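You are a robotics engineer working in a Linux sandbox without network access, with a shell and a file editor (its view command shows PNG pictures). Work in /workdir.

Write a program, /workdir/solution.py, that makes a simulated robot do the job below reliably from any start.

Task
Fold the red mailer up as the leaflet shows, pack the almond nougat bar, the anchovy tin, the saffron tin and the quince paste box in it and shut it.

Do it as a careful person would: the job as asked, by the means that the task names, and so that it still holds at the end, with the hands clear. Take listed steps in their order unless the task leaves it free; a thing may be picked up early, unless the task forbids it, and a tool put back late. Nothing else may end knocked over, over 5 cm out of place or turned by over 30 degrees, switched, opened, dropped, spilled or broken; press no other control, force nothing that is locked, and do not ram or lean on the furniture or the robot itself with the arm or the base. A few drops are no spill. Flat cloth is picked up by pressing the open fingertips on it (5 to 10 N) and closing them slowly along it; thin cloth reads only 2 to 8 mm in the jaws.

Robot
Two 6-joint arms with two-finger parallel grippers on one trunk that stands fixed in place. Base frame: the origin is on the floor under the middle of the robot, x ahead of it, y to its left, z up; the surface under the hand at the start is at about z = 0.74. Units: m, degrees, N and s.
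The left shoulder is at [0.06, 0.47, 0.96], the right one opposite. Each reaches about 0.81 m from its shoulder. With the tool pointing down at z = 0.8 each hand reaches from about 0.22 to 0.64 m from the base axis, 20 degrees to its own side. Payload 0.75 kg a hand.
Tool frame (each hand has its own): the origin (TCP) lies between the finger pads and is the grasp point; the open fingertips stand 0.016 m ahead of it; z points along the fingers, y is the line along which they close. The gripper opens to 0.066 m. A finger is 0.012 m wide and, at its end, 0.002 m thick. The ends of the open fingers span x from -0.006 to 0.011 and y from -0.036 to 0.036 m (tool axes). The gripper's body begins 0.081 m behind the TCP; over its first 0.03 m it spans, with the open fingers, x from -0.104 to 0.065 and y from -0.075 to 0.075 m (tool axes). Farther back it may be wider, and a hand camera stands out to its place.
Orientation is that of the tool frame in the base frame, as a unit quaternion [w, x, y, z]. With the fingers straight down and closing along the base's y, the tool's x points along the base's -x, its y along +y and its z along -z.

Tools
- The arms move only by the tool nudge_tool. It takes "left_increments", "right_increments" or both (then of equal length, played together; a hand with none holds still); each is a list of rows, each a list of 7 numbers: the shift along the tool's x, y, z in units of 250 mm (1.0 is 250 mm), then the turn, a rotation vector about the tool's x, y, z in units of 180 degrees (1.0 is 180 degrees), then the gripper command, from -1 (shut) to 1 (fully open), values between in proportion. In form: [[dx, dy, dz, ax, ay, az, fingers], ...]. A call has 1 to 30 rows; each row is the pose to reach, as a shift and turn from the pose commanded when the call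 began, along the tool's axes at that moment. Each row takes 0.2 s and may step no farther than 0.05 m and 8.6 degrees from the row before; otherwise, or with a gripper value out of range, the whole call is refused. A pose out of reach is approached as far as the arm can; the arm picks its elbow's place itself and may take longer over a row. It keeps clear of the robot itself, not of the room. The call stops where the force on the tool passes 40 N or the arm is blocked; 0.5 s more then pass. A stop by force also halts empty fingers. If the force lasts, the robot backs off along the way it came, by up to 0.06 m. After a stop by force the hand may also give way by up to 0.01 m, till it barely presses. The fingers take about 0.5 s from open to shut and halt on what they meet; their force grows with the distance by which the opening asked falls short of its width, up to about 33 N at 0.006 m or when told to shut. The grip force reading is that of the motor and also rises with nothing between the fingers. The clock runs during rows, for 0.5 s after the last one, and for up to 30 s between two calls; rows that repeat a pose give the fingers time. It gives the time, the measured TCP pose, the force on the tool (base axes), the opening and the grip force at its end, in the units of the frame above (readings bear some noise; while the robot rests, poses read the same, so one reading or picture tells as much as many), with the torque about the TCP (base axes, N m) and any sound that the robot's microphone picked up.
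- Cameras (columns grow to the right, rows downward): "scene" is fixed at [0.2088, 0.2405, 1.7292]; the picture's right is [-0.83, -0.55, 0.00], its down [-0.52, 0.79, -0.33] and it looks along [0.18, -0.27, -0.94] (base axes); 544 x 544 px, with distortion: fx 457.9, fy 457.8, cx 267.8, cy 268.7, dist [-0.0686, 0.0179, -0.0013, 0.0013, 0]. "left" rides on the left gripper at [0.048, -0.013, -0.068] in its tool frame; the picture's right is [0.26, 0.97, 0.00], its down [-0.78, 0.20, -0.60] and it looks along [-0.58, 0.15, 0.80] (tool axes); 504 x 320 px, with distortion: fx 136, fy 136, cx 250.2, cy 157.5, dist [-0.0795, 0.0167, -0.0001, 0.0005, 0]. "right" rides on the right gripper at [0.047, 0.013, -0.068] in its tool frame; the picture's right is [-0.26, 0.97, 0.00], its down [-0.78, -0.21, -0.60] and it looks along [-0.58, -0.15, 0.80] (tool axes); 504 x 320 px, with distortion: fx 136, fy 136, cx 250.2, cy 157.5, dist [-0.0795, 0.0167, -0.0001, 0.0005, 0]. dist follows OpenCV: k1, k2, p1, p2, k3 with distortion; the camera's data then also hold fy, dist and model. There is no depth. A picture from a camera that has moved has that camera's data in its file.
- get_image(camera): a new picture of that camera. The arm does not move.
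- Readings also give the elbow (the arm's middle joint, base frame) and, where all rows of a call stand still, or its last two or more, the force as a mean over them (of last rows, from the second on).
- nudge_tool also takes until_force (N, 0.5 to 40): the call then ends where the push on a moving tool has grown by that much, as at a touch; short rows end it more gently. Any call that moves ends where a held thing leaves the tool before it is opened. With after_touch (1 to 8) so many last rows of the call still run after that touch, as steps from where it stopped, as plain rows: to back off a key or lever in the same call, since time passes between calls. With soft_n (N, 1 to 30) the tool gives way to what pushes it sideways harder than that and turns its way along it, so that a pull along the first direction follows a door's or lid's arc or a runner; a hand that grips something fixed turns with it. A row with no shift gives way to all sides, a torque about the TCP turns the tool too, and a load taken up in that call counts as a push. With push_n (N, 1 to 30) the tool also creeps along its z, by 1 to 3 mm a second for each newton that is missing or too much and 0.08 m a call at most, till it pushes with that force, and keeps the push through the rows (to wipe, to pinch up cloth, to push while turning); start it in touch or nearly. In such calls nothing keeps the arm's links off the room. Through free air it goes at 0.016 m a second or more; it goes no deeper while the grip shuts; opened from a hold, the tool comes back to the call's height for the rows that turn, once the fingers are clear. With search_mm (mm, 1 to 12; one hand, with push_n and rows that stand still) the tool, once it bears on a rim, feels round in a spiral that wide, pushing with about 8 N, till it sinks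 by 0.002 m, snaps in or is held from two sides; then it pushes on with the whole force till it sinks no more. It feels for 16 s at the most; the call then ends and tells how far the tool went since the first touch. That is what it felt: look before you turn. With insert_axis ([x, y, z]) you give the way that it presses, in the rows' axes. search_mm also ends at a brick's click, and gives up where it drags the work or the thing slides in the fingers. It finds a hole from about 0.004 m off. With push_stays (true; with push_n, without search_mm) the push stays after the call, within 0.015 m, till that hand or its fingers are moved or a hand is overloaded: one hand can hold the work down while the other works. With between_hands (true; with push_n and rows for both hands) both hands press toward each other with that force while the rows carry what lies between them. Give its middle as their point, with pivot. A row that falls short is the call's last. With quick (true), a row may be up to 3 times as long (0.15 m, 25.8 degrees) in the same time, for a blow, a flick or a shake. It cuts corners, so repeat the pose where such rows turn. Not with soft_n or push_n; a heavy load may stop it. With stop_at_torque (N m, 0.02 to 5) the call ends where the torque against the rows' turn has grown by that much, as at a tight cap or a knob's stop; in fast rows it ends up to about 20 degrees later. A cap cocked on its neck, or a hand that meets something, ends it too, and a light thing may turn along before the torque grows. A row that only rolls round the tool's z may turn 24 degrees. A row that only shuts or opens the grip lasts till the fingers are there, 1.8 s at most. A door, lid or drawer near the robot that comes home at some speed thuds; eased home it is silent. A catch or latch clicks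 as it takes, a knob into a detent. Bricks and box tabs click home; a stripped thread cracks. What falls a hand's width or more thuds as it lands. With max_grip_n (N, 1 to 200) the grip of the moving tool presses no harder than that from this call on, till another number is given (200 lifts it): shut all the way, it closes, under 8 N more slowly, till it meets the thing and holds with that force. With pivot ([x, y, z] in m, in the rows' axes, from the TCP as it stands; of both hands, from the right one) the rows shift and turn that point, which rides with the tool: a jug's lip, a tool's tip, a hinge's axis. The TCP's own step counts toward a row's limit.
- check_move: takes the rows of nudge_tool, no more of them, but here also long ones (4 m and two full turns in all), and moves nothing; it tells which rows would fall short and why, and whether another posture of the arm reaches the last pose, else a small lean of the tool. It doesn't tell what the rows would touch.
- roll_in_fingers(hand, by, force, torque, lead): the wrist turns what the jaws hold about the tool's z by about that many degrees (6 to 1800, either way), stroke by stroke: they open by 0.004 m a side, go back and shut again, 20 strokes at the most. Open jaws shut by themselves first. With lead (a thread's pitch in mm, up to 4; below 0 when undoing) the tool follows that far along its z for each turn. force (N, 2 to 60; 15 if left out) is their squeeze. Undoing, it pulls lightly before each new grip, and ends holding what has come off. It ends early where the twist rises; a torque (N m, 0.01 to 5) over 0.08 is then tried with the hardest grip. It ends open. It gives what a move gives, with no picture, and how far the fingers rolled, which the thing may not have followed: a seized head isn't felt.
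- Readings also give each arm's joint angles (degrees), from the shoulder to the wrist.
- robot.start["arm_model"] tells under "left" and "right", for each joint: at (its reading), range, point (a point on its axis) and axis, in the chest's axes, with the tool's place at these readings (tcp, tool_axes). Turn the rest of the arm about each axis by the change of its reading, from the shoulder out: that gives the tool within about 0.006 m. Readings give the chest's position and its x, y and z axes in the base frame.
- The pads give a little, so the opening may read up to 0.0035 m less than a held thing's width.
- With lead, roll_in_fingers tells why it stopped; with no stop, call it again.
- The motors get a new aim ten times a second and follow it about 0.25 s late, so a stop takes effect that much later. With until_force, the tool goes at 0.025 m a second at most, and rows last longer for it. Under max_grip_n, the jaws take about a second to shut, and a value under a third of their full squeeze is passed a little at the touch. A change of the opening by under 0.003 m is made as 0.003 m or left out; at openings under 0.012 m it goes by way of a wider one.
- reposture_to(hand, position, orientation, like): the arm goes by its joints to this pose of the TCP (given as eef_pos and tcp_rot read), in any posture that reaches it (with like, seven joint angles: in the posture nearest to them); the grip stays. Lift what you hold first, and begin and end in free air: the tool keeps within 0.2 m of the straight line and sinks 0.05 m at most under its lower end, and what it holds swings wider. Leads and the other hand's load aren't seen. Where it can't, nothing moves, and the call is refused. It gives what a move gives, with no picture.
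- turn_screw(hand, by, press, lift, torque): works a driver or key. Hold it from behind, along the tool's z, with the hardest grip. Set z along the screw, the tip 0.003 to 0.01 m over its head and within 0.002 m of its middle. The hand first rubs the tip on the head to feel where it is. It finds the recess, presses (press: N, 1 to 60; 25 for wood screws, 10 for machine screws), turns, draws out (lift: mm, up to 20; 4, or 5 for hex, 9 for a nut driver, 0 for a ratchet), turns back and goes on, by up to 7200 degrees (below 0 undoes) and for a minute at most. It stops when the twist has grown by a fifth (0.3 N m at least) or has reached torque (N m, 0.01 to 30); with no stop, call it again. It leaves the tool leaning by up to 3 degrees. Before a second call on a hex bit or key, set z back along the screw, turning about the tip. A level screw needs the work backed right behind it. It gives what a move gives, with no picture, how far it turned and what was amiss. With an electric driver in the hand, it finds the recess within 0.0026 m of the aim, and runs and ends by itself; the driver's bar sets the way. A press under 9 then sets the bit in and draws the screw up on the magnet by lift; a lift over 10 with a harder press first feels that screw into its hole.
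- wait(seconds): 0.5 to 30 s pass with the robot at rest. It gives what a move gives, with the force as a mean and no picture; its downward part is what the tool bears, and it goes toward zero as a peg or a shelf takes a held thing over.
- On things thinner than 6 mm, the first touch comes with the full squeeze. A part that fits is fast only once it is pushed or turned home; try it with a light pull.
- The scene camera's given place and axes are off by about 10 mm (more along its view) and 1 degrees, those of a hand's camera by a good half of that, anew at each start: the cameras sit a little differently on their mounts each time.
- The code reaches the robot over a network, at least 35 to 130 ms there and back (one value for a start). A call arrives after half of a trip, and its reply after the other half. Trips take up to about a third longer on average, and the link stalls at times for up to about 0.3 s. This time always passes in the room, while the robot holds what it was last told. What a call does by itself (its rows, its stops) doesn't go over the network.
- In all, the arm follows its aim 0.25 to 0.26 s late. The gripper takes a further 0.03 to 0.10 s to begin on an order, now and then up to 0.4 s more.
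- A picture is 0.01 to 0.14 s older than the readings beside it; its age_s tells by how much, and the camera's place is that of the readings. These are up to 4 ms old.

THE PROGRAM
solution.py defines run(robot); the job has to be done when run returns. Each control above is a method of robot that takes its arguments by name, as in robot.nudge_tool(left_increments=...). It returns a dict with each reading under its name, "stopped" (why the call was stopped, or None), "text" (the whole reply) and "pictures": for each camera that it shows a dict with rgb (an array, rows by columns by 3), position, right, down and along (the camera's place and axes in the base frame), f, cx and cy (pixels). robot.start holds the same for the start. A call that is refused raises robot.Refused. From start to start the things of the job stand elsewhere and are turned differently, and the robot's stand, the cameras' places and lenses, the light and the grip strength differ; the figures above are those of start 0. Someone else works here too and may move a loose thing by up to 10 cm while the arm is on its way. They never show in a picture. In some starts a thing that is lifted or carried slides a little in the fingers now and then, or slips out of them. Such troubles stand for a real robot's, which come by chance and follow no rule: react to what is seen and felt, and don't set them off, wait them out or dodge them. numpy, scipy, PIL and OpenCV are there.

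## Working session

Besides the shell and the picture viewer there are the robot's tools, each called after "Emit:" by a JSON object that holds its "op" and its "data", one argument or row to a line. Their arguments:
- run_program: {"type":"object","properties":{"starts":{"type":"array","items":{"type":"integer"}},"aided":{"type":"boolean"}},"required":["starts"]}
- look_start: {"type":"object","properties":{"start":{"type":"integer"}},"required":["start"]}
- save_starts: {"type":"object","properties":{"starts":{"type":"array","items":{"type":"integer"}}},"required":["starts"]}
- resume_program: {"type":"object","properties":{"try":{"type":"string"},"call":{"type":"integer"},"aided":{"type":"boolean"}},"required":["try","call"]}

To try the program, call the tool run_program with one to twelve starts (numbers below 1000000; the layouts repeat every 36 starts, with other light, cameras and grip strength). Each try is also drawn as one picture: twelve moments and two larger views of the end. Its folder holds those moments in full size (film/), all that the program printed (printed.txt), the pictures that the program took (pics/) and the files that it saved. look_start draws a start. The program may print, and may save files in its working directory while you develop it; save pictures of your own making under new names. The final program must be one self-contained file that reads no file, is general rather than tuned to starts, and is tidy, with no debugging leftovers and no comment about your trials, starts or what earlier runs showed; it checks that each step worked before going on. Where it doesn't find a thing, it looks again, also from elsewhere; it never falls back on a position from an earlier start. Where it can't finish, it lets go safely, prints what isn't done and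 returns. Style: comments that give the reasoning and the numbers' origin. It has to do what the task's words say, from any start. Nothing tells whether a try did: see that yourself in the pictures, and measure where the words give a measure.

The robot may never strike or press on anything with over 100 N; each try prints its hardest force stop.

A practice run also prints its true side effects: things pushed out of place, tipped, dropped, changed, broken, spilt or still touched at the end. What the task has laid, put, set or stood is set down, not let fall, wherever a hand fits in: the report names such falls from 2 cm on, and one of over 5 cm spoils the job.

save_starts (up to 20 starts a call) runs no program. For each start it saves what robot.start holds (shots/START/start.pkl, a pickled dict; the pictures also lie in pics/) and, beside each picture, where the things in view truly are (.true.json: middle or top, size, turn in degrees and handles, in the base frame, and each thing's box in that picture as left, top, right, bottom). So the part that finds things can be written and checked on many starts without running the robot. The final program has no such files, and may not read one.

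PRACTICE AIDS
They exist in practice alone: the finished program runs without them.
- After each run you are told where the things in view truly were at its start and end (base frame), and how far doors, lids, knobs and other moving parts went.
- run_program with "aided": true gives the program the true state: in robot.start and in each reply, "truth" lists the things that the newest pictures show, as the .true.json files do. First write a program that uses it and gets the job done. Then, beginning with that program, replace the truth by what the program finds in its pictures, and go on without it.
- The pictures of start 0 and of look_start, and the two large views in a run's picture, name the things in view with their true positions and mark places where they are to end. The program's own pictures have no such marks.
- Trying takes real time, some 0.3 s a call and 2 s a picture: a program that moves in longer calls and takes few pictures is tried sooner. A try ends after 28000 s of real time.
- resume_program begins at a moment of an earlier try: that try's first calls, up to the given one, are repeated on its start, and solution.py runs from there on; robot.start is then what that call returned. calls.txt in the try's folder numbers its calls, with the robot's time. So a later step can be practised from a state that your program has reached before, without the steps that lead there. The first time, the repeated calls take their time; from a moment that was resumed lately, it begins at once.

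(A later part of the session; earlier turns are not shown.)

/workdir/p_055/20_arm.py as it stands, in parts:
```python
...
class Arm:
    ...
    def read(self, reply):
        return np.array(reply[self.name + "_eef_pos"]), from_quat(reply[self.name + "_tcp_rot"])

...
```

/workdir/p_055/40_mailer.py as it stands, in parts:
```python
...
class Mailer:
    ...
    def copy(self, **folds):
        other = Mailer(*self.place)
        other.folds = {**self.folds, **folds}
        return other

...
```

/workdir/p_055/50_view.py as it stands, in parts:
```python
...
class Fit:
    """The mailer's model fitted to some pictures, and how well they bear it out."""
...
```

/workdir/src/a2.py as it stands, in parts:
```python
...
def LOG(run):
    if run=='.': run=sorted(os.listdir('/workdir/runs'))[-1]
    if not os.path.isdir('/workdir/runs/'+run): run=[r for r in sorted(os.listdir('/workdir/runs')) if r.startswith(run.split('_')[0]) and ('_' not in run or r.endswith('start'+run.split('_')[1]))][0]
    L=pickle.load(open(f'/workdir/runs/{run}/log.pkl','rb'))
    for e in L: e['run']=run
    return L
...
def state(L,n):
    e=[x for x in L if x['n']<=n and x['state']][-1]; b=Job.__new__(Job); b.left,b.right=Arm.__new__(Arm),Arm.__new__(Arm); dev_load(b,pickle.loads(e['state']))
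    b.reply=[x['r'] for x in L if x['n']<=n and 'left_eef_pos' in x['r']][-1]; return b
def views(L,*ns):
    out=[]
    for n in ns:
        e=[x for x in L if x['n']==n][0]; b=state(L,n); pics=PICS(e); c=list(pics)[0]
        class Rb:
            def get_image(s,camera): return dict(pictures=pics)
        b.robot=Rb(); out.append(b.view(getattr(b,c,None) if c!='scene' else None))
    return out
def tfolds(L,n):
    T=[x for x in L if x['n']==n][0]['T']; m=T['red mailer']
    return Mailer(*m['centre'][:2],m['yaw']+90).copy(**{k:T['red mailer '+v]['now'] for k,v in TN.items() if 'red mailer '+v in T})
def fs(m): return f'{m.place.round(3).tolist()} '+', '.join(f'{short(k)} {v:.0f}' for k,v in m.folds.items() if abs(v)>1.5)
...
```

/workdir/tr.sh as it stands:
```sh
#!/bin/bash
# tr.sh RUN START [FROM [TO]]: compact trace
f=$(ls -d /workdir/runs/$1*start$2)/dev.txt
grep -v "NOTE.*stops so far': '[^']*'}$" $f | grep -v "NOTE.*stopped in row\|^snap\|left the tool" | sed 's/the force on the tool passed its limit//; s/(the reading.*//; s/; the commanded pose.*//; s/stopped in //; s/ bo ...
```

View /workdir/runs/055_start210/film.png

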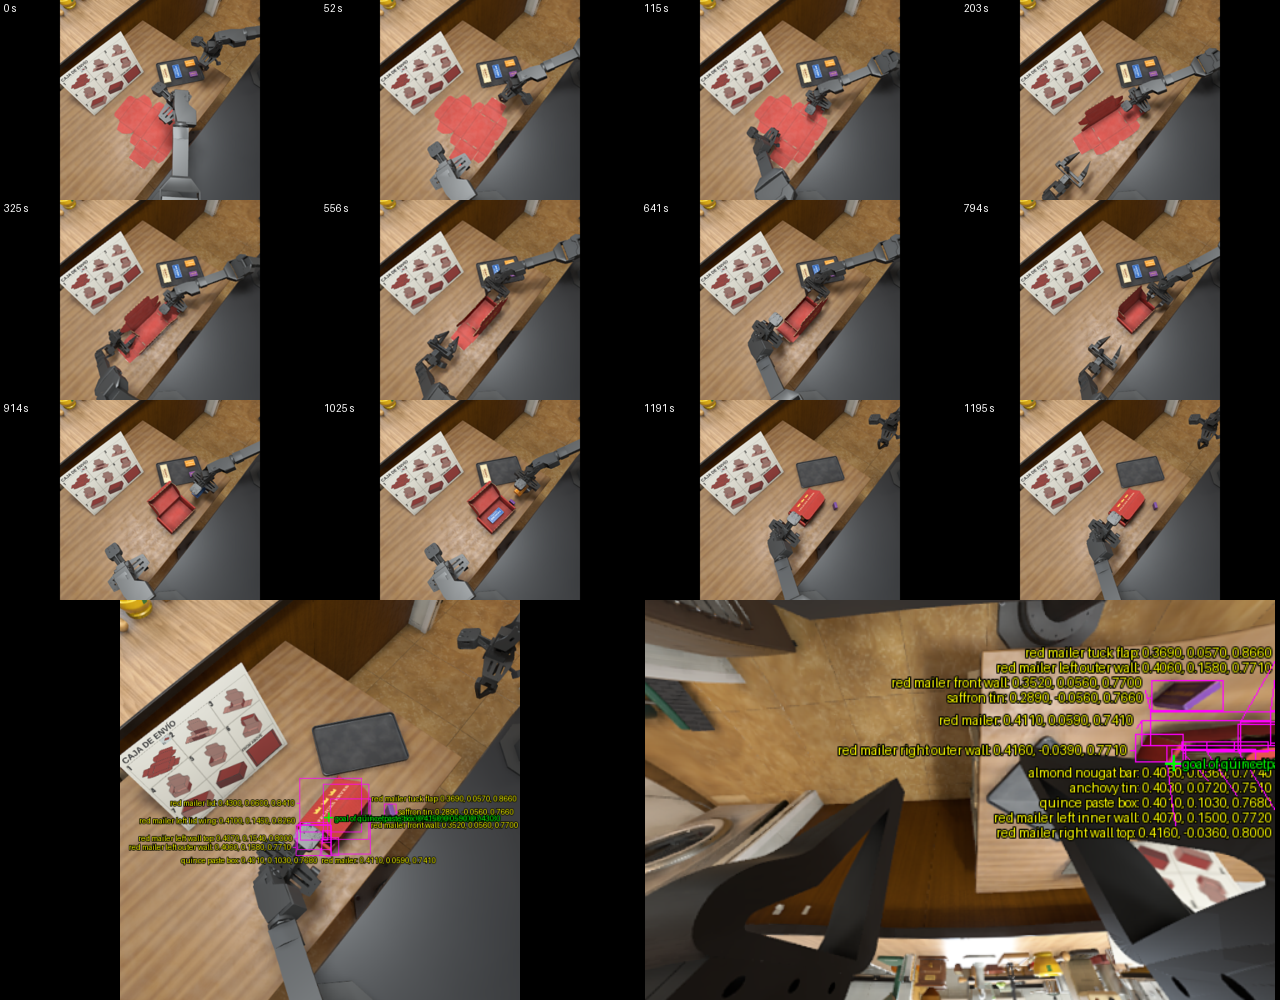

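View /workdir/runs/055_start215/film.png

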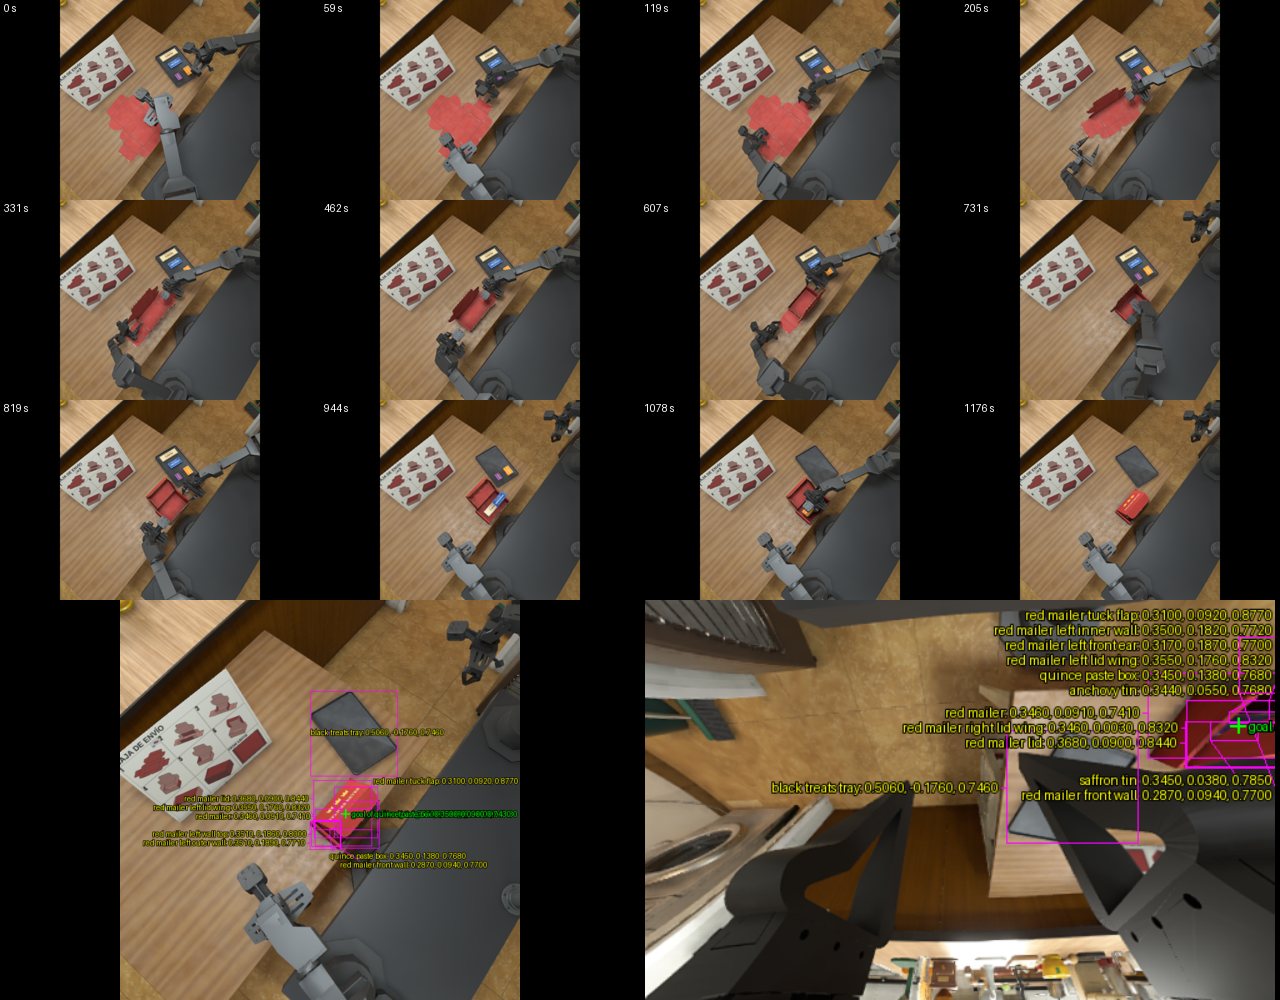

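```bash
cd /workdir; ./tr.sh 055 210 340 406 | grep -v "hold_down\|peel" | cut -c1-220; echo; ./tr.sh 055 215 320 386 | grep -v "hold_down\|peel" | cut -c1-220; echo; ./tr.sh 055 212 405 470 | grep -v "hold_down\|peel" | cut -c1-220; cat pv.py
```

```text
  #341 anchovy 0.91 at 0.529 -0.180 144 err 6 0 1 
  #349 DROP anchovy tin leg 1 0.51 from [ 0.426 -0.154  0.797] to [0.419, -0.154, 0.761] -66.0 tilt 13
#349 recover t=862
 >349 put_back 
  #356 survey 0.342 0.057 -5 err 8 -1 1 ag 0.83 lid -49/-48, tuck 81/81
#356 pack_in anchovy tin t=876
 >356 look_over_table anchovy tin 
  #363 tray 0.79 at 0.516 -0.199 52 err 5 -3 -1 z [0.74, 0.753] tilt 0
  #363 almond 0.89 at 0.580 -0.118 144 err 10 0 1 
  #363 anchovy 0.72 at 0.425 -0.151 116 err 6 3 2 z [0.74, 0.781] tilt 13
  #363 quince 0.95 at 0.505 -0.285 52 err 9 0 -1 
  #363 saffron 0.84 at 0.437 -0.235 52 err 8 0 -1 
  #367 anchovy 0.92 at 0.426 -0.153 116 err 7 1 2 z [0.74, 0.781] tilt 13
  #369 anchovy 0.80 at 0.427 -0.153 116 err 8 1 2 z [0.74, 0.781] tilt 13
  #376 carry 0.342 0.057 -5 err 7 2 0 ag 0.84 
  #382 anchovy 0.96 at 0.348 0.061 84 err 6 1 -1 z [0.743, 0.76] tilt 0
#383 pack_in saffron tin t=928
  #387 saffron 0.92 at 0.435 -0.235 52 err 6 0 -1 
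  #389 saffron 0.91 at 0.434 -0.236 52 err 5 -1 -1 
  #396 carry 0.342 0.057 -5 err 7 1 0 ag 0.82 
  #401 DROP saffron tin leg 3 0.60 from [ 0.337 -0.035  0.837] to [0.316, -0.06, 0.766] -94.0 tilt 90
  #404 saffron 0.13 at 0.348 0.032 84 err 32 92 -2 z [0.74, 0.792] tilt 90
  #404 saffron 0.39 at 0.299 0.070 0 err -17 130 -86 z [0.74, 0.792] tilt 90
#405 pack_in saffron tin t=960
 >405 look_over_table saffron tin 

  #325 survey 0.343 0.090 -4 err 2 0 1 ag 0.83 back 90/90
#325 pack_in almond nougat bar t=819
  #333 almond 0.94 at 0.603 -0.199 72 err 4 6 -1 
  #335 almond 0.96 at 0.602 -0.201 72 err 3 4 -1 
  #342 carry 0.344 0.090 -4 err 2 2 1 ag 0.79 lid -52/-51, tuck 81/81
  #348 almond 0.93 at 0.343 0.087 88 err 0 3 1 z [0.743, 0.76] tilt 0
#349 pack_in anchovy tin t=866
  #353 anchovy 0.91 at 0.527 -0.181 72 err 2 1 -1 
  #355 anchovy 0.88 at 0.526 -0.181 72 err 1 1 -1 
  #362 carry 0.344 0.090 -4 err 2 2 1 ag 0.75 
  #367 DROP anchovy tin leg 3 0.57 from [0.337 0.01  0.838] to [0.337, 0.027, 0.794] -94.0 tilt 32
  #370 anchovy 0.32 at 0.343 0.090 88 err 6 63 2 z [0.76, 0.828] tilt 32
  #370 anchovy 0.40 at 0.317 0.046 0 err -20 19 -86 z [0.76, 0.828] tilt 32
#371 pack_in anchovy tin t=900
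 >371 look_over_table anchovy tin 
  #378 tray 0.86 at 0.502 -0.172 164 err -4 4 1 z [0.74, 0.753] tilt 0
  #378 anchovy 0.54 at 0.318 0.064 0 err -19 37 -86 z [0.76, 0.828] tilt 32
  #378 anchovy 0.53 at 0.324 0.048 0 err -13 21 -86 z [0.76, 0.828] tilt 32
  #378 quince 0.94 at 0.421 -0.188 164 err 4 4 1 
  #378 saffron 0.66 at 0.444 -0.107 164 err 2 5 1 
  #385 tray 0.88 at 0.503 -0.168 164 err -3 8 1 z [0.74, 0.753] tilt 0
  #385 anchovy 0.38 at 0.342 0.039 88 err 5 12 2 z [0.76, 0.828] tilt 32
  #385 anchovy 0.46 at 0.342 0.079 92 err 5 52 6 z [0.76, 0.828] tilt 32
  #385 quince 0.97 at 0.421 -0.188 164 err 4 4 1 
  #385 saffron 0.78 at 0.444 -0.107 164 err 2 5 1 

  #406 quince 0.96 at 0.464 -0.165 64 err 4 -2 -1 
  #413 carry 0.339 0.055 -4 err 7 -0 -0 ag 0.84 
  #418 DROP quince paste leg 3 0.33 from [ 0.332 -0.062  0.838] to [0.324, -0.108, 0.748] 89.0 tilt 180
#418 recover t=944
 >418 put_back 
  #425 survey 0.339 0.055 -4 err 8 -4 -0 ag 0.84 
#425 pack_in quince paste t=956
 >425 look_over_table quince paste 
  #432 tray 0.84 at 0.471 -0.254 64 err 7 -1 -1 z [0.74, 0.753] tilt 0
  #432 almond 0.84 at 0.400 -0.300 132 err 9 -3 -3 z [0.744, 0.772] tilt 5
  #432 quince 0.81 at 0.333 -0.111 88 err 9 -3 -1 z [0.74, 0.757] tilt 180
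  #436 quince 0.85 at 0.329 -0.109 88 err 5 -1 -1 z [0.74, 0.757] tilt 180
  #438 quince 0.95 at 0.330 -0.107 88 err 6 1 -1 z [0.74, 0.757] tilt 180
  #445 carry 0.339 0.055 -4 err 7 -1 -0 ag 0.83 
  #451 quince 0.97 at 0.350 0.089 84 err 9 -2 -2 z [0.76, 0.777] tilt 180
#452 pack_in almond nougat bar t=1003
  #456 almond 0.84 at 0.396 -0.296 132 err 5 1 -3 z [0.744, 0.772] tilt 5
  #458 almond 0.89 at 0.392 -0.297 132 err 1 0 -3 z [0.744, 0.772] tilt 5
  #465 carry 0.339 0.055 -4 err 8 0 -0 ag 0.78 
#!/usr/bin/env python3
"""pv.py RUN[_START] [-o] calls... [RUN2_START calls...] -> v/a.png; -o overlays the model of the next state"""
exec(open('/workdir/src/a2.py').read())
ims=[]; ov='-o' in sys.argv; L=None
for i,a in enumerate(x for x in sys.argv[1:] if x!='-o'):
    if i==0 or '_' in a: L=LOG(a); tag=a; continue
    e=[x for x in L if x['n']==int(a)][0]
    for c,p in PICS(e).items():
        im=p['rgb'].copy(); v=View(p)
        if ov:
            v=views(L,e['n'])[0]; nxt=[x['n'] for x in L if x['n']>=e['n'] and x['state']]; k=e['n']
            while k+1<=L[-1]['n'] and [x for x in L if x['n']==k+1][0]['kind']=='get_image': k+=1
            im=overlay(v,state(L,k).mailer,1)
        if c=='scene':
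            m=e['T'].get('red mailer'); u=v.project(np.array(m['centre'])+vec(0.03,0,.03)) if m else vec(272,272)
            x=int(np.clip(u[0]-126,0,544-252)); y=int(np.clip(u[1]-80,0,544-160)); im=cv2.resize(im[y:y+160,x:x+252],None,fx=2,fy=2,interpolation=cv2.INTER_CUBIC)
        cv2.putText(im,f"{tag} {e['n']} {c}",(4,16),0,0.55,(255,255,0),2); ims.append(im)
sv('a',grid(ims,3 if len(ims) not in(2,4) else 2) if len(ims)>1 else ims[0])
```

```bash
cd /workdir; ./tr.sh 055 194 380 470 | grep -v "hold_down\|peel" | cut -c1-220; grep -l "left the tool" runs/05*/dev.txt; grep -h -B3 "STOP.*left the tool\|STOP.*held thing" runs/05*/dev.txt | cut -c1-200 | head -80; cat src/dev3.py | cut -c1-220
```

```text
  #384 carry 0.340 0.065 -4 err 9 -8 -1 ag 0.76 lid -45/-45, tuck 69/69
  #390 DROP almond nougat bar leg 4 0.67 from [0.348 0.058 0.796] to [0.34, 0.064, 0.751] -94.0 tilt 0
  #393 almond 0.94 at 0.348 0.057 84 err 8 -7 -2 z [0.743, 0.76] tilt 0
#394 pack_in anchovy tin t=914
  #398 anchovy 0.88 at 0.409 -0.307 12 err 2 -9 2 
  #400 anchovy 0.91 at 0.409 -0.307 8 err 2 -9 -2 
  #407 carry 0.340 0.065 -4 err 8 -8 -1 ag 0.75 
  #413 anchovy 0.83 at 0.347 0.055 84 err 8 -9 -2 z [0.76, 0.777] tilt 0
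#414 pack_in saffron tin t=945
  #418 saffron 0.82 at 0.435 -0.202 100 err 4 -10 0 
  #420 saffron 0.88 at 0.436 -0.202 100 err 5 -10 0 
#424 recover t=957
 >424 put_back 
  #433 survey 0.340 0.065 -4 err 10 -10 -1 ag 0.82 
#433 pack_in saffron tin t=970
 >433 look_over_table saffron tin 
  #440 tray 0.95 at 0.406 -0.293 100 err 3 -15 0 z [0.74, 0.753] tilt 0
  #440 quince 0.61 at 0.354 -0.215 100 err 6 -8 0 
  #440 saffron 0.83 at 0.437 -0.205 96 err 4 -10 0 
  #444 saffron 0.81 at 0.437 -0.205 96 err 4 -10 0 
  #446 saffron 0.84 at 0.436 -0.204 96 err 3 -9 0 
  #453 carry 0.340 0.065 -4 err 8 -9 -1 ag 0.77 
  #459 saffron 0.90 at 0.342 0.023 84 err 5 -8 -1 z [0.777, 0.793] tilt 0
#460 pack_in quince paste t=1016
  #464 quince 0.91 at 0.352 -0.215 96 err 4 -8 -4 
  #466 quince 0.97 at 0.352 -0.217 100 err 4 -10 0 
runs/051_start82/dev.txt
runs/053_start108/dev.txt
runs/053_start110/dev.txt
runs/053_start114/dev.txt
runs/053_start115/dev.txt
runs/053_start133/dev.txt
runs/053_start135/dev.txt
runs/054_start144/dev.txt
runs/054_start146/dev.txt
runs/054_start151/dev.txt
runs/054_start154/dev.txt
runs/054_start156/dev.txt
runs/054_start157/dev.txt
runs/054_start162/dev.txt
runs/054_start169/dev.txt
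runs/054_start171/dev.txt
runs/054_start173/dev.txt
runs/054_start175/dev.txt
runs/055_start183/dev.txt
runs/055_start184/dev.txt
runs/055_start185/dev.txt
runs/055_start186/dev.txt
runs/055_start188/dev.txt
runs/055_start194/dev.txt
runs/055_start196/dev.txt
runs/055_start201/dev.txt
runs/055_start204/dev.txt
runs/055_start210/dev.txt
runs/055_start212/dev.txt
runs/055_start215/dev.txt
   204 w 43 + [-17. 101.  36.] - [-16.  59.  32.] LO 90 LR 98 LI 35 back 93 front 86 LBE 92 LFE 91 [0.428, 0.249] -3.0  
   205 w 38 + [-19. 104.  35.] - [-16.  67.  27.] LO 90 LR 99 LI 46 back 93 front 86 LBE 92 LFE 91 [0.428, 0.249] -3.0  
   206 w 31 + [-18. 103.  32.] - [-16.  72.  27.] LO 90 LR 99 LI 53 back 93 front 86 LBE 92 LFE 91 [0.428, 0.249] -3.0  
  STOP 207 stopped in row 1 (left hand): the held thing left the tool; the commanded pose is now the 
--
   214 w 38 + [-15. 107.  39.] - [-12.  69.  32.] LO 88 LR 70 LI 76 back 93 front 86 LBE 89 LFE 89 [0.431, 0.249] -5.0  
   215 w 30 + [-15. 104.  35.] - [-13.  75.  30.] LO 90 LR 74 LI 79 back 93 front 86 LBE 92 LFE 91 [0.431, 0.249] -5.0  
   216 w 24 + [-13. 104.  33.] - [-12.  80.  31.] LO 88 LR 73 LI 86 back 93 front 86 LBE 89 LFE 89 [0.431, 0.249] -5.0  
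  STOP 217 stopped in row 1 (left hand): the held thing left the tool; the commanded pose is now the 
--
   224 w 29 + [-15. 104.  35.] - [-13.  75.  30.] LO 90 LR 69 LI 85 back 93 front 86 LBE 91 LFE 91 [0.432, 0.249] -5.0  
   225 w 24 + [-14. 102.  32.] - [-13.  78.  30.] LO 89 LR 75 LI 84 back 93 front 86 LBE 92 LFE 91 [0.432, 0.249] -5.0  
   226 w 15 + [-14. 101.  31.] - [-13.  86.  31.] LO 89 LR 75 LI 96 back 93 front 86 LBE 90 LFE 90 [0.432, 0.249] -5.0  
  STOP 227 stopped in row 1 (left hand): the held thing left the tool; the commanded pose is now the 
--
 >172 raise_flap left 
  #183 survey box 0.415 0.176 -6 err 6 -3 -0 ag 0.62 LR 47/53, LI 3/-1, RFE -12/-2
 >183 roll_flap left 
  STOP 189 stopped in row 3 (left hand): the held thing left the tool; the commanded pose is now the 
  NOTE 189 {'heard': 'click, click'}
  STOP 190 stopped in row 2 (left hand): the held thing left the tool; the commanded pose is now the 
--
 >254 raise_flap right 
  #265 survey box 0.409 0.097 -180 err 6 -2 -1 ag 0.79 RR 48/54, RI 5/3
 >265 roll_flap right 
  STOP 269 stopped in row 4 (left hand): the held thing left the tool; the commanded pose is now the 
--
 >159 raise_flap left 
  #170 survey box 0.418 0.173 -3 err 7 -4 -1 ag 0.82 LR 45/49, LI 3/2
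 >170 roll_flap left 
  STOP 175 stopped in row 2 (left hand): the held thing left the tool; the commanded pose is now the 
--
  #188 drag box 0.419 0.174 -3 err 5 -2 -2 ag 0.55 back 88/90, LI 99/100
  #197 survey box 0.415 0.099 -181 err 5 -2 -1 ag 0.73 
  #201 hold_down box 0.415 0.099 -181 err 6 -3 -1 ag 0.64 
  STOP 208 stopped in row 8 (left hand): the held thing left the tool; the commanded pose is now the 
--
 >241 raise_flap right 
  #252 survey box 0.415 0.101 -182 err 6 -4 0 ag 0.81 RR 49/53, RI 4/2
 >252 roll_flap right 
  STOP 256 stopped in row 4 (left hand): the held thing left the tool; the commanded pose is now the 
--
  #286 drag box 0.415 0.101 -182 err 4 -4 -1 ag 0.70 
  #297 survey box 0.346 0.053 -5 err 6 -4 0 ag 0.72 
  #301 hold_down box 0.346 0.053 -5 err 5 -3 -0 ag 0.68 RI 100/100
  STOP 308 stopped in row 8 (left hand): the held thing left the tool; the commanded pose is now the 
  STOP 309 stopped in row 1 (left hand): the held thing left the tool; the commanded pose is now the 
--
 >159 raise_flap left 
  #170 survey box 0.417 0.274 -3 err 6 2 -0 ag 0.76 LO 24/21, LR 47/50, RFE -14/1
 >170 roll_flap left 
  STOP 176 stopped in row 3 (left hand): the held thing left the tool; the commanded pose is now the 
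--
  #188 drag box 0.418 0.272 -4 err 2 5 -0 ag 0.84 back 88/90, RFE -14/1
  #197 survey box 0.414 0.174 -181 err 4 6 -0 ag 0.66 RFE -14/1
  #201 hold_down box 0.414 0.174 -181 err 5 4 0 ag 0.63 RFE -14/1
  STOP 208 stopped in row 8 (left hand): the held thing left the tool; the commanded pose is now the 
--
  NOTE 294 {'heard': 'click, click'}
  #298 survey box 0.415 0.178 -181 err 3 3 0 ag 0.79 RR 80/84
#298 fold_in right wing t=708
  STOP 303 stopped in row 8 (left hand): the held thing left the tool; the commanded pose is now the 
  STOP 304 stopped in row 1 (left hand): the held thing left the tool; the commanded pose is now the 
--
  #319 drag box 0.416 0.178 -181 err 2 3 -0 ag 0.86 
  #329 survey box 0.345 0.149 -5 err 5 2 1 ag 0.72 
  #333 hold_down box 0.345 0.149 -5 err 6 4 1 ag 0.70 RO 90/90, RI 100/100
  STOP 340 stopped in row 8 (left hand): the held thing left the tool; the commanded pose is now the 
--
  #64 peel box 0.308 0.157 2 err -1 2 -0 ag 0.83 
  #73 lift_ear box 0.306 0.156 2 err -1 2 0 ag 0.87 LBE 26/26
 >73 fold_wall back [0.42, 0.17, -17.0] 
  STOP 79 stopped in row 5 (left hand): the held thing left the tool; the commanded pose is now the 
--
  NOTE 295 {'heard': 'click, click'}
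  #299 survey box 0.419 0.092 -180 err -4 1 -0 ag 0.81 RFE 90/93, RO 90/88, RR 80/45
#299 fold_in right wing t=679
  STOP 304 stopped in row 8 (left hand): the held thing left the tool; the commanded pose is now the 
--
  #386 quince 0.97 at 0.392 -0.168 0 err -2 2 -1 z [0.744, 0.761] tilt 0
def dev_state(b):
    st={k:v for k,v in b.__dict__.items() if k not in('robot','reply','left','right','mailer','views','things')}
    st['dev_reply']={k:v for k,v in b.reply.items() if k not in('pictures','truth')}
    return dict(st=st,left=b.left.__dict__,right=b.right.__dict__,mailer=b.mailer.__dict__ if b.mailer else None,things={k:v.__dict__ for k,v in b.things.items()})
def dev_load(b,d):
    b.__dict__.update(d['st']); b.left.__dict__.update(d['left']); b.right.__dict__.update(d['right']); b.things={}
    if d['mailer']: b.mailer=Mailer(0,0,0); b.mailer.__dict__.update(d['mailer'])
    for k,v in d.get('things',{}).items(): b.things[k]=Thing.__new__(Thing); b.things[k].__dict__.update(v)
TN={'front':'front wall','back':'back wall','lid':'lid','tuck':'tuck flap'}
for sd in('left','right'):
    for k,v in(('front ear','front ear'),('back ear','back ear'),('wing','lid wing'),('outer','outer wall'),('rim','wall top'),('inner','inner wall')): TN[f'{sd} {k}']=f'{sd} {v}'
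short=lambda n:''.join(w[0] for w in n.split()).upper() if ' ' in n else n
def truth(b,tag='',since=None):
    spy=b.robot; m=spy.T.get('red mailer'); since=spy.n-3 if since is None else since; out=[]; last=spy.__dict__.setdefault('last',{})
    for k,n in TN.items():
        t=spy.T.get('red mailer '+n); e=b.mailer.folds[k]
        if t and spy.seen['red mailer '+n]>=since and (abs(t['now']-last.get(k,0))>1.5 or abs(e-t['now'])>6):
            out.append(f"{short(k)} {t['now']:.0f}/{e:.0f}"); last[k]=t['now']
    if m:
        d=b.mailer.place-vec(*m['centre'][:2],m['yaw']+90)
        say(f"  #{spy.n} {tag} box {m['centre'][0]:.3f} {m['centre'][1]:.3f} {(m['yaw']+90+270)%360-270:.0f}{' TILT %d'%m['tilt'] if m['tilt'] else ''} err {d[0]*1e3:.0f} {d[1]*1e3:.0f} {(d[2]+90)%180-90:.0f} ag {b.agree
def tip(b,arm,pt,tag=''):
    m=b.mailer; p,R=b.where(arm); p2,R2=arm.pose(arm.aim); o=m.point(0,0,0)
    say(f'  #{b.robot.n} {tag} at',(m.axes.T@(p+R@pt-o)/MM).round(1),'aim',(m.axes.T@(p2+R2@pt-o)/MM).round(1),'F',np.round(b.reply[arm.name+'_wrist_force']))
def peek(b,*cams):
    n=b.robot.n
    for c in cams: b.robot.get_image(camera=c)
    truth(b,'peek',n+1)
def ang(b,n): return b.robot.T['red mailer '+TN[n]]['now']
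def _snapping(f):
    def g(b,*a,**k):
        b.robot.snap(); return f(b,*a,**k)
    return g
Mover.go=_snapping(Mover.go); Mover.travel=_snapping(Mover.travel)
SPY=[None]; DEPTH=[0]
def _traced(cls,name,top):
    f=getattr(cls,name)
    def g(b,*a,**k):
        top_=top and DEPTH[0]==0
        if top_: b.robot.snap('step')
        say(f"{'#' if top_ else ' >'}{b.robot.n} {name}",*[x.__name__ if callable(x) else x.round(3).tolist() if isinstance(x,np.ndarray) else x for x in a if isinstance(x,(str,np.ndarray)) or callable(x)],f't={b.robot.t
        DEPTH[0]+=1
        try: return f(b,*a,**k)
        except Exception as e:
            if DEPTH[0]==1: say('  FAILED',b.robot.n,repr(e)[:150],[f'{x.name}:{x.lineno}' for x in traceback.extract_tb(sys.exc_info()[2]) if x.name!='g'])
            raise
        finally: DEPTH[0]-=1
    g.__name__=name; setattr(cls,name,g)
for _n in('raise_wall','fold_in','lock_side','fold_tuck_flap','pack_in','close_up','recover','settle_in','look_over_table','finish'): _traced(Job,_n,True)
for _n in('drag','lift_ear','fold_wall','lift_flap','raise_flap','roll_flap','slide','put_back'): _traced(Job,_n,False)
def _look(f):
    def g(b,*a,**k):
        n=b.robot.n
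        try: return f(b,*a,**k)
        finally: truth(b,sys._getframe(1).f_code.co_name,n+1)
    return g
Job.look=_look(Job.look)
def _search(f):
    def g(name,*a,**k):
        r=f(name,*a,**k); t=SPY[0].T.get('black treats tray' if name=='tray' else name)
        say(f"  #{SPY[0].n} {name.split()[0]} {r.score:.2f} at {r.foot[0]:.3f} {r.foot[1]:.3f} {r.yaw:.0f}",'err',*((r.foot[:2]-t['centre'][:2])*1e3).round().astype(int) if t else '',f"{(r.yaw-t['yaw']-90*(name=='tray')+
        return r
    return g
search_plane=_search(search_plane)
def _errs(f):
    def g(b,seen):
        r=f(b,seen); b.dev_misfit=(len(seen),round(float(r.mean()),2),round(float(r.max()),2)); return r
    return g
Job.fit_errors=_errs(Job.fit_errors)
def whole(b):
    try:
        if not RESUME:
            b.settle_in(); say('  calibrated',getattr(b,'dev_misfit',None)); truth(b); b.look_over_table('tray')
        undone=b.work()
    except (Failed,b.robot.Refused) as why: undone=[f'everything, because {why}']
    b.finish(); print('Not done:',undone[:1]) if undone else print('done'); say('RESULT',undone[:1],'t',b.robot.t)
def run(robot):
    global RESUME
    RESUME=min(RESUME,key=lambda r:sum(np.abs(np.subtract(r[2].get(t['name'],0),t['centre'])).sum() for t in robot.start.get('truth',[]) if 'centre' in t)) if RESUME and robot.start.get('time',9)>1 else []
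    spy=SPY[0]=Spy(robot); t0=time.time(); b=Job.__new__(Job) if RESUME else Job(spy); spy.owner=b; Job.dev_state=dev_state
    if RESUME:
        b.robot,b.reply,b.left,b.right=spy,spy.start,Arm.__new__(Arm),Arm.__new__(Arm)
        L=pickle.load(open(f'/workdir/runs/{RESUME[0]}/log.pkl','rb')); e=[x for x in L if x['n']==int(RESUME[1])][0]
        dev_load(b,pickle.loads(e.get('step') or e['state'])); spy.n=e['n']; spy.T={**e['T'],**spy.T}; spy.seen={k:0 for k in spy.T}; spy.log[0]['n']=spy.n
        if 'left_eef_pos' not in b.reply: b.reply=b.dev_reply
    try: main(b)
    except SystemExit: pass
    except Exception: print("FAIL",[(f.name,f.lineno) for f in traceback.extract_tb(sys.exc_info()[2]) if f.name!="g"][1:],repr(sys.exc_info()[1])[:200])
    finally:
        spy.snap(); pickle.dump(spy.log,open('log.pkl','wb')); say('real',round(time.time()-t0),'cpu',round(time.process_time()))
```

```bash
cd /workdir; export OMP_NUM_THREADS=1; cat > /tmp/sl.py <<'E'
exec(open('/workdir/src/a2.py').read())
for run in sorted(os.listdir('runs')):
    if not run[:3] in('051','052','053','054','055') or not os.path.exists(f'runs/{run}/log.pkl'): continue
    L=LOG(run); n=0
    for i,e in enumerate(L):
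        st=e['r'].get('stopped') or ''
        if 'left the tool' in st and ('right hand' in st or e['n']>340):
            print(run,e['n'],st[:40])
            if 'right hand' in st:
                for x in L[i-4:i+1]: print('     ',x['n'],x['kind'],x['r'].get('time'),x['r'].get('right_eef_pos'),x['r'].get('right_grip_width'),x['r'].get('heard'))
E
python3 /tmp/sl.py | head -70
```

```text
053_start115 396 stopped in row 6 (right hand): the held 
      392 nudge_tool 878.2 [0.3338, -0.1282, 0.808] 0.0444 None
      393 nudge_tool 879.4 [0.3324, -0.1282, 0.8474] 0.0444 None
      394 get_image None None None None
      395 get_image None None None None
      396 nudge_tool 883.4 [0.3435, -0.0239, 0.8521] 0.0238 None
053_start133 365 stopped in row 8 (left hand): the held t
053_start133 366 stopped in row 1 (left hand): the held t
053_start133 367 stopped in row 1 (left hand): the held t
055_start194 347 stopped in row 8 (left hand): the held t
055_start194 424 stopped in row 1 (right hand): the held 
      420 get_image None None None None
      421 nudge_tool 952.2 [0.4296, -0.1913, 0.7666] 0.0516 None
      422 nudge_tool 954.4 [0.4296, -0.1914, 0.7654] 0.0354 None
      423 nudge_tool 955.6 [0.4293, -0.1911, 0.798] 0.0358 None
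      424 nudge_tool 956.6 [0.4254, -0.1894, 0.8017] 0.0166 None
055_start201 352 stopped in row 8 (left hand): the held t
055_start204 344 stopped in row 8 (left hand): the held t
```

```bash
cd /workdir; export OMP_NUM_THREADS=1; python3 pv.py 055_215 -o 516 517 370 412 055_210 404 465; cat > /tmp/lid.py <<'E'
exec(open('/workdir/src/a2.py').read())
for run,ns in(('055_215',(516,517)),('055_210',(486,487)),('055_210',(497,498))):
    L=LOG(run); vs=views(L,*ns); m=state(L,ns[0]).mailer; print(run,fs(m))
    sp={k:3 for k,v in m.folds.items() if abs(v)>3 and k in('left wing','right wing')}; sp.update(lid=6,tuck=6)
    for a in(90,70,45,20,-5):
        t=time.time(); f=Fit(m.copy(lid=a,tuck=88),vs,sp,.012); print('  ',a,round(f.mailer.folds['lid']),round(f.score),round(f.agreement,2),{k:round(f.support[k],2) for k in('lid','tuck','left wing','right wing')},round(time.time()-t,1))
E
python3 /tmp/lid.py
```

```text
055_215 [0.344, 0.091, -2.982] front 90, back 90, lid 90, tuck 88, LFE 90, LBE 90, LW 87, LO 90, LR 80, LI 100, RFE 90, RBE 90, RW 95, RO 90, RR 80, RI 100
   90 40 839 0.72 {'lid': np.float64(0.79), 'tuck': np.float64(0.81), 'left wing': np.float64(0.58), 'right wing': np.float64(0.74)} 1.9
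   70 39 893 0.73 {'lid': np.float64(0.8), 'tuck': np.float64(0.86), 'left wing': np.float64(0.56), 'right wing': np.float64(0.74)} 1.7
   45 39 919 0.73 {'lid': np.float64(0.8), 'tuck': np.float64(0.86), 'left wing': np.float64(0.62), 'right wing': np.float64(0.76)} 1.6
   20 39 889 0.7 {'lid': np.float64(0.8), 'tuck': np.float64(0.63), 'left wing': np.float64(0.55), 'right wing': np.float64(0.76)} 1.7
   -5 39 863 0.73 {'lid': np.float64(0.8), 'tuck': np.float64(0.85), 'left wing': np.float64(0.57), 'right wing': np.float64(0.76)} 1.7
055_210 [0.357, 0.056, 1.858] front 90, back 90, lid 90, tuck 88, LFE 90, LBE 90, LW 92, LO 90, LR 80, LI 100, RFE 90, RBE 90, RW 96, RO 90, RR 80, RI 100
   90 42 824 0.58 {'lid': np.float64(0.73), 'tuck': np.float64(0.75), 'left wing': np.float64(0.36), 'right wing': np.float64(0.62)} 2.2
   70 42 867 0.58 {'lid': np.float64(0.73), 'tuck': np.float64(0.75), 'left wing': np.float64(0.36), 'right wing': np.float64(0.62)} 2.2
   45 42 891 0.59 {'lid': np.float64(0.73), 'tuck': np.float64(0.75), 'left wing': np.float64(0.36), 'right wing': np.float64(0.62)} 2.2
   20 42 874 0.58 {'lid': np.float64(0.73), 'tuck': np.float64(0.73), 'left wing': np.float64(0.36), 'right wing': np.float64(0.64)} 2.2
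   -5 41 829 0.58 {'lid': np.float64(0.73), 'tuck': np.float64(0.74), 'left wing': np.float64(0.36), 'right wing': np.float64(0.62)} 2.2
055_210 [0.353, 0.057, 2.041] front 90, back 90, lid 90, tuck 88, LFE 90, LBE 90, LW 92, LO 90, LR 80, LI 100, RFE 90, RBE 90, RW 96, RO 90, RR 80, RI 100
   90 46 884 0.65 {'lid': np.float64(0.7), 'tuck': np.float64(0.9), 'left wing': np.float64(0.39), 'right wing': np.float64(0.7)} 1.6
   70 45 922 0.64 {'lid': np.float64(0.72), 'tuck': np.float64(0.89), 'left wing': np.float64(0.41), 'right wing': np.float64(0.64)} 2.1
   45 45 940 0.65 {'lid': np.float64(0.67), 'tuck': np.float64(0.89), 'left wing': np.float64(0.45), 'right wing': np.float64(0.7)} 2.3
   20 44 925 0.64 {'lid': np.float64(0.7), 'tuck': np.float64(0.84), 'left wing': np.float64(0.49), 'right wing': np.float64(0.66)} 2.2
   -5 44 870 0.64 {'lid': np.float64(0.72), 'tuck': np.float64(0.9), 'left wing': np.float64(0.45), 'right wing': np.float64(0.66)} 1.6
```

View /workdir/v/a.png

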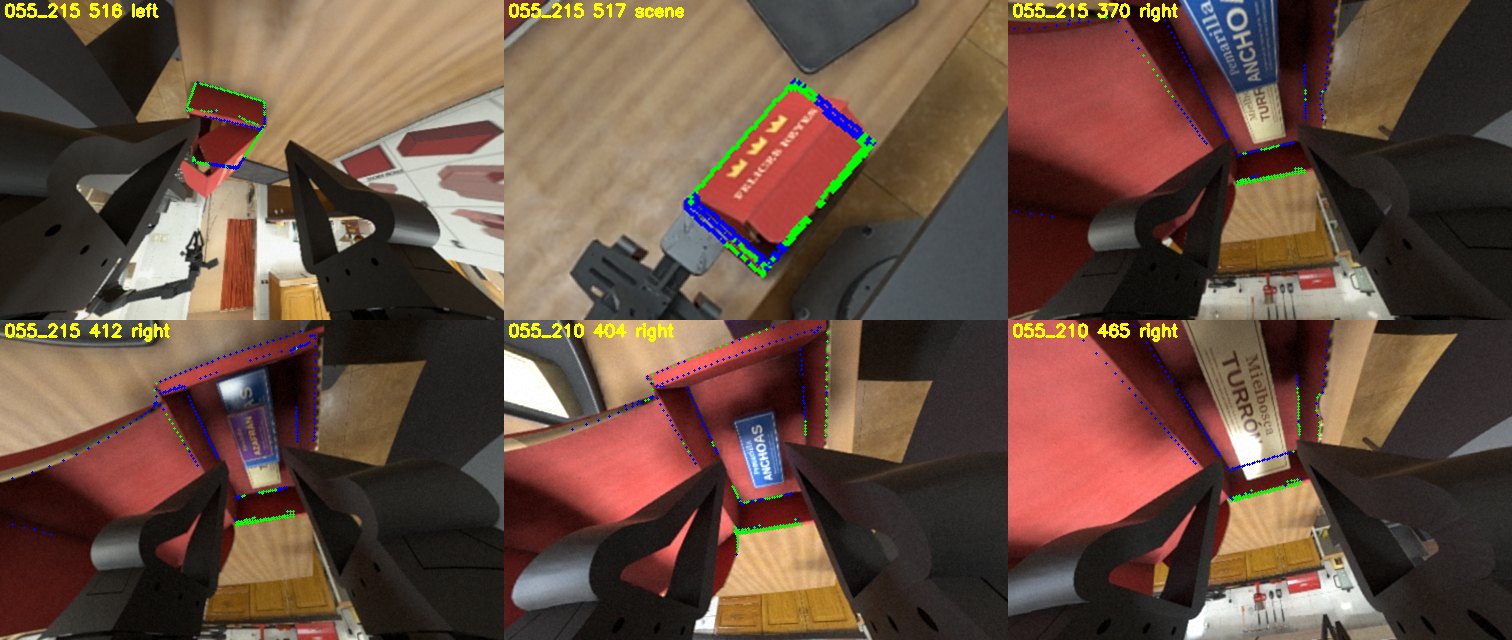

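```bash
cd /workdir; export OMP_NUM_THREADS=1; cat > /tmp/lid.py <<'E'
exec(open('/workdir/src/a2.py').read())
def ends(run):
    L=LOG(run); txt=open(f'runs/{L[0]["run"]}/dev.txt').read().split('\n'); out=[]; on=False
    for l in txt:
        if l.startswith('#'): on='close_up' in l
        if on and ' survey ' in l: out.append(int(l.split()[0][1:]))
    return L,out
for run in sys.argv[1:]:
  L,ns=ends(run)
  for n in ns:
    b=state(L,n-1)
    if b.mailer.folds['lid']!=90: continue
    vs=views(L,n-1,n); m=b.mailer; tr=tfolds(L,n).folds['lid']
    sp={k:3 for k,v in m.folds.items() if abs(v)>3 and k not in b.fixed}; sp.update(lid=6,tuck=6); o=[]
    for a in(90,70,45,20):
        f=Fit(m.copy(lid=a,tuck=88),vs,sp,.012); o.append(f"{f.mailer.folds['lid']:.0f}:{f.score:.0f}({f.agreement:.2f} {f.support['lid']:.2f} {f.support['tuck']:.2f})")
    print(run,n,'true',tr,*o,flush=True)
E
(python3 /tmp/lid.py 055_215 055_210 055_183 055_184 055_185 055_186 055_188 055_194 055_196 055_201 055_204 055_212 > /tmp/l1.txt & python3 /tmp/lid.py 054_144 054_146 054_151 054_154 054_156 054_157 054_159 054_162 054_169 054_171 054_173 054_175 > /tmp/l2.txt; wait); cat /tmp/l1.txt /tmp/l2.txt
```

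```text
055_215 517 true 37.3 88:701(0.60 0.81 0.86) 39:890(0.73 0.81 0.81) 39:915(0.73 0.79 0.88) 39:910(0.73 0.79 0.86)
055_210 487 true 39.5 42:827(0.59 0.72 0.74) 42:871(0.59 0.73 0.77) 41:892(0.59 0.73 0.75) 41:874(0.58 0.73 0.75)
055_210 498 true 42.6 45:878(0.63 0.66 0.89) 45:930(0.66 0.71 0.91) 45:942(0.64 0.73 0.90) 44:925(0.65 0.72 0.88)
055_210 509 true 44.7 47:846(0.60 0.71 0.85) 47:871(0.59 0.72 0.82) 47:901(0.61 0.72 0.85) 47:880(0.60 0.71 0.84)
055_183 508 true 91.0 95:1175(0.92 0.98 0.97) 92:1159(0.92 0.99 0.96) 88:1046(0.85 0.97 0.79) 18:706(0.59 0.31 0.11)
055_184 489 true 91.3 94:1139(0.92 0.95 0.98) 94:1116(0.91 0.92 0.98) 52:875(0.73 0.88 0.60) 22:823(0.65 0.82 0.29)
055_185 487 true 91.0 94:1143(0.85 0.98 0.99) 91:1144(0.86 0.97 1.00) 91:1097(0.86 0.96 1.00) 85:938(0.76 0.81 0.89)
055_186 558 true 91.1 94:1096(0.83 0.96 0.66) 93:1081(0.83 0.91 0.66) 90:1016(0.81 0.96 0.66) 44:773(0.62 0.89 0.10)
055_188 509 true 91.0 95:1000(0.86 0.94 0.70) 92:985(0.87 0.99 0.78) 89:907(0.83 0.94 0.70) 66:713(0.70 0.90 0.37)
055_194 501 true 91.0 92:1231(0.94 0.92 0.90) 91:1175(0.91 0.89 0.88) 90:1108(0.89 0.86 0.87) 87:1009(0.86 0.81 0.83)
055_196 472 true 91.0 95:1046(0.95 0.93 1.00) 91:1041(0.93 0.82 1.00) 90:961(0.91 0.90 0.98) 35:738(0.73 0.83 0.07)
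055_201 559 true 91.1 93:1064(0.83 0.98 0.62) 88:1010(0.79 0.95 0.67) 86:922(0.73 0.95 0.48) 72:747(0.61 0.93 0.43)
055_204 501 true 91.0 95:1008(0.85 0.98 0.78) 88:946(0.82 0.94 0.76) 86:889(0.79 0.94 0.80) 17:633(0.58 0.85 0.11)
055_212 493 true 91.1 94:1152(0.91 0.91 0.98) 91:1140(0.91 0.90 0.99) 90:1111(0.91 0.88 0.98) 33:784(0.67 0.84 0.25)
054_144 452 true 91.0 93:1214(0.93 0.96 1.00) 90:1152(0.90 0.92 1.00) 90:1108(0.90 0.93 0.99) 68:906(0.75 0.88 0.45)
054_146 460 true 91.0 94:988(0.81 0.98 0.74) 92:983(0.82 0.98 0.74) 89:898(0.79 0.98 0.74) 40:720(0.63 0.89 0.12)
054_151 482 true 91.1 92:1150(0.95 0.99 0.96) 92:1136(0.95 0.98 0.96) 84:984(0.81 0.92 0.73) 77:900(0.79 0.93 0.70)
054_154 458 true 91.1 90:1019(0.85 0.91 0.90) 89:1007(0.85 0.93 0.90) 52:805(0.68 0.84 0.43) 22:730(0.59 0.85 0.31)
054_156 473 true 91.0 94:955(0.88 0.92 0.76) 89:919(0.85 0.85 0.77) 89:866(0.84 0.81 0.78) 88:773(0.82 0.77 0.81)
054_157 448 true 91.1 94:1100(0.93 0.92 1.00) 91:1116(0.94 0.90 0.99) 89:995(0.90 0.87 0.99) 64:786(0.74 0.84 0.47)
054_159 445 true 91.0 94:1056(0.87 0.97 0.99) 91:1048(0.86 0.96 0.97) 89:1001(0.85 0.95 0.97) 84:894(0.82 0.91 0.93)
054_162 587 true 91.0 92:1059(0.93 0.96 0.98) 91:1031(0.93 0.95 0.96) 54:788(0.75 0.89 0.59) 26:726(0.68 0.82 0.34)
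054_169 474 true 91.0 93:1194(0.96 0.96 0.98) 92:1170(0.96 0.98 0.97) 91:1134(0.96 0.97 0.98) 76:903(0.78 0.84 0.71)
054_171 468 true 91.1 93:965(0.97 0.98 0.94) 89:925(0.95 0.96 0.96) 90:883(0.95 0.97 0.98) 52:578(0.68 0.91 0.28)
054_173 576 true 91.0 91:1038(0.94 0.98 0.94) 89:988(0.90 0.96 0.95) 89:934(0.89 0.95 0.92) 76:747(0.75 0.93 0.53)
054_175 524 true 91.1 95:1196(0.91 0.95 1.00) 90:1156(0.88 0.88 0.99) 90:1077(0.86 0.78 0.99) 41:821(0.68 0.81 0.42)
```

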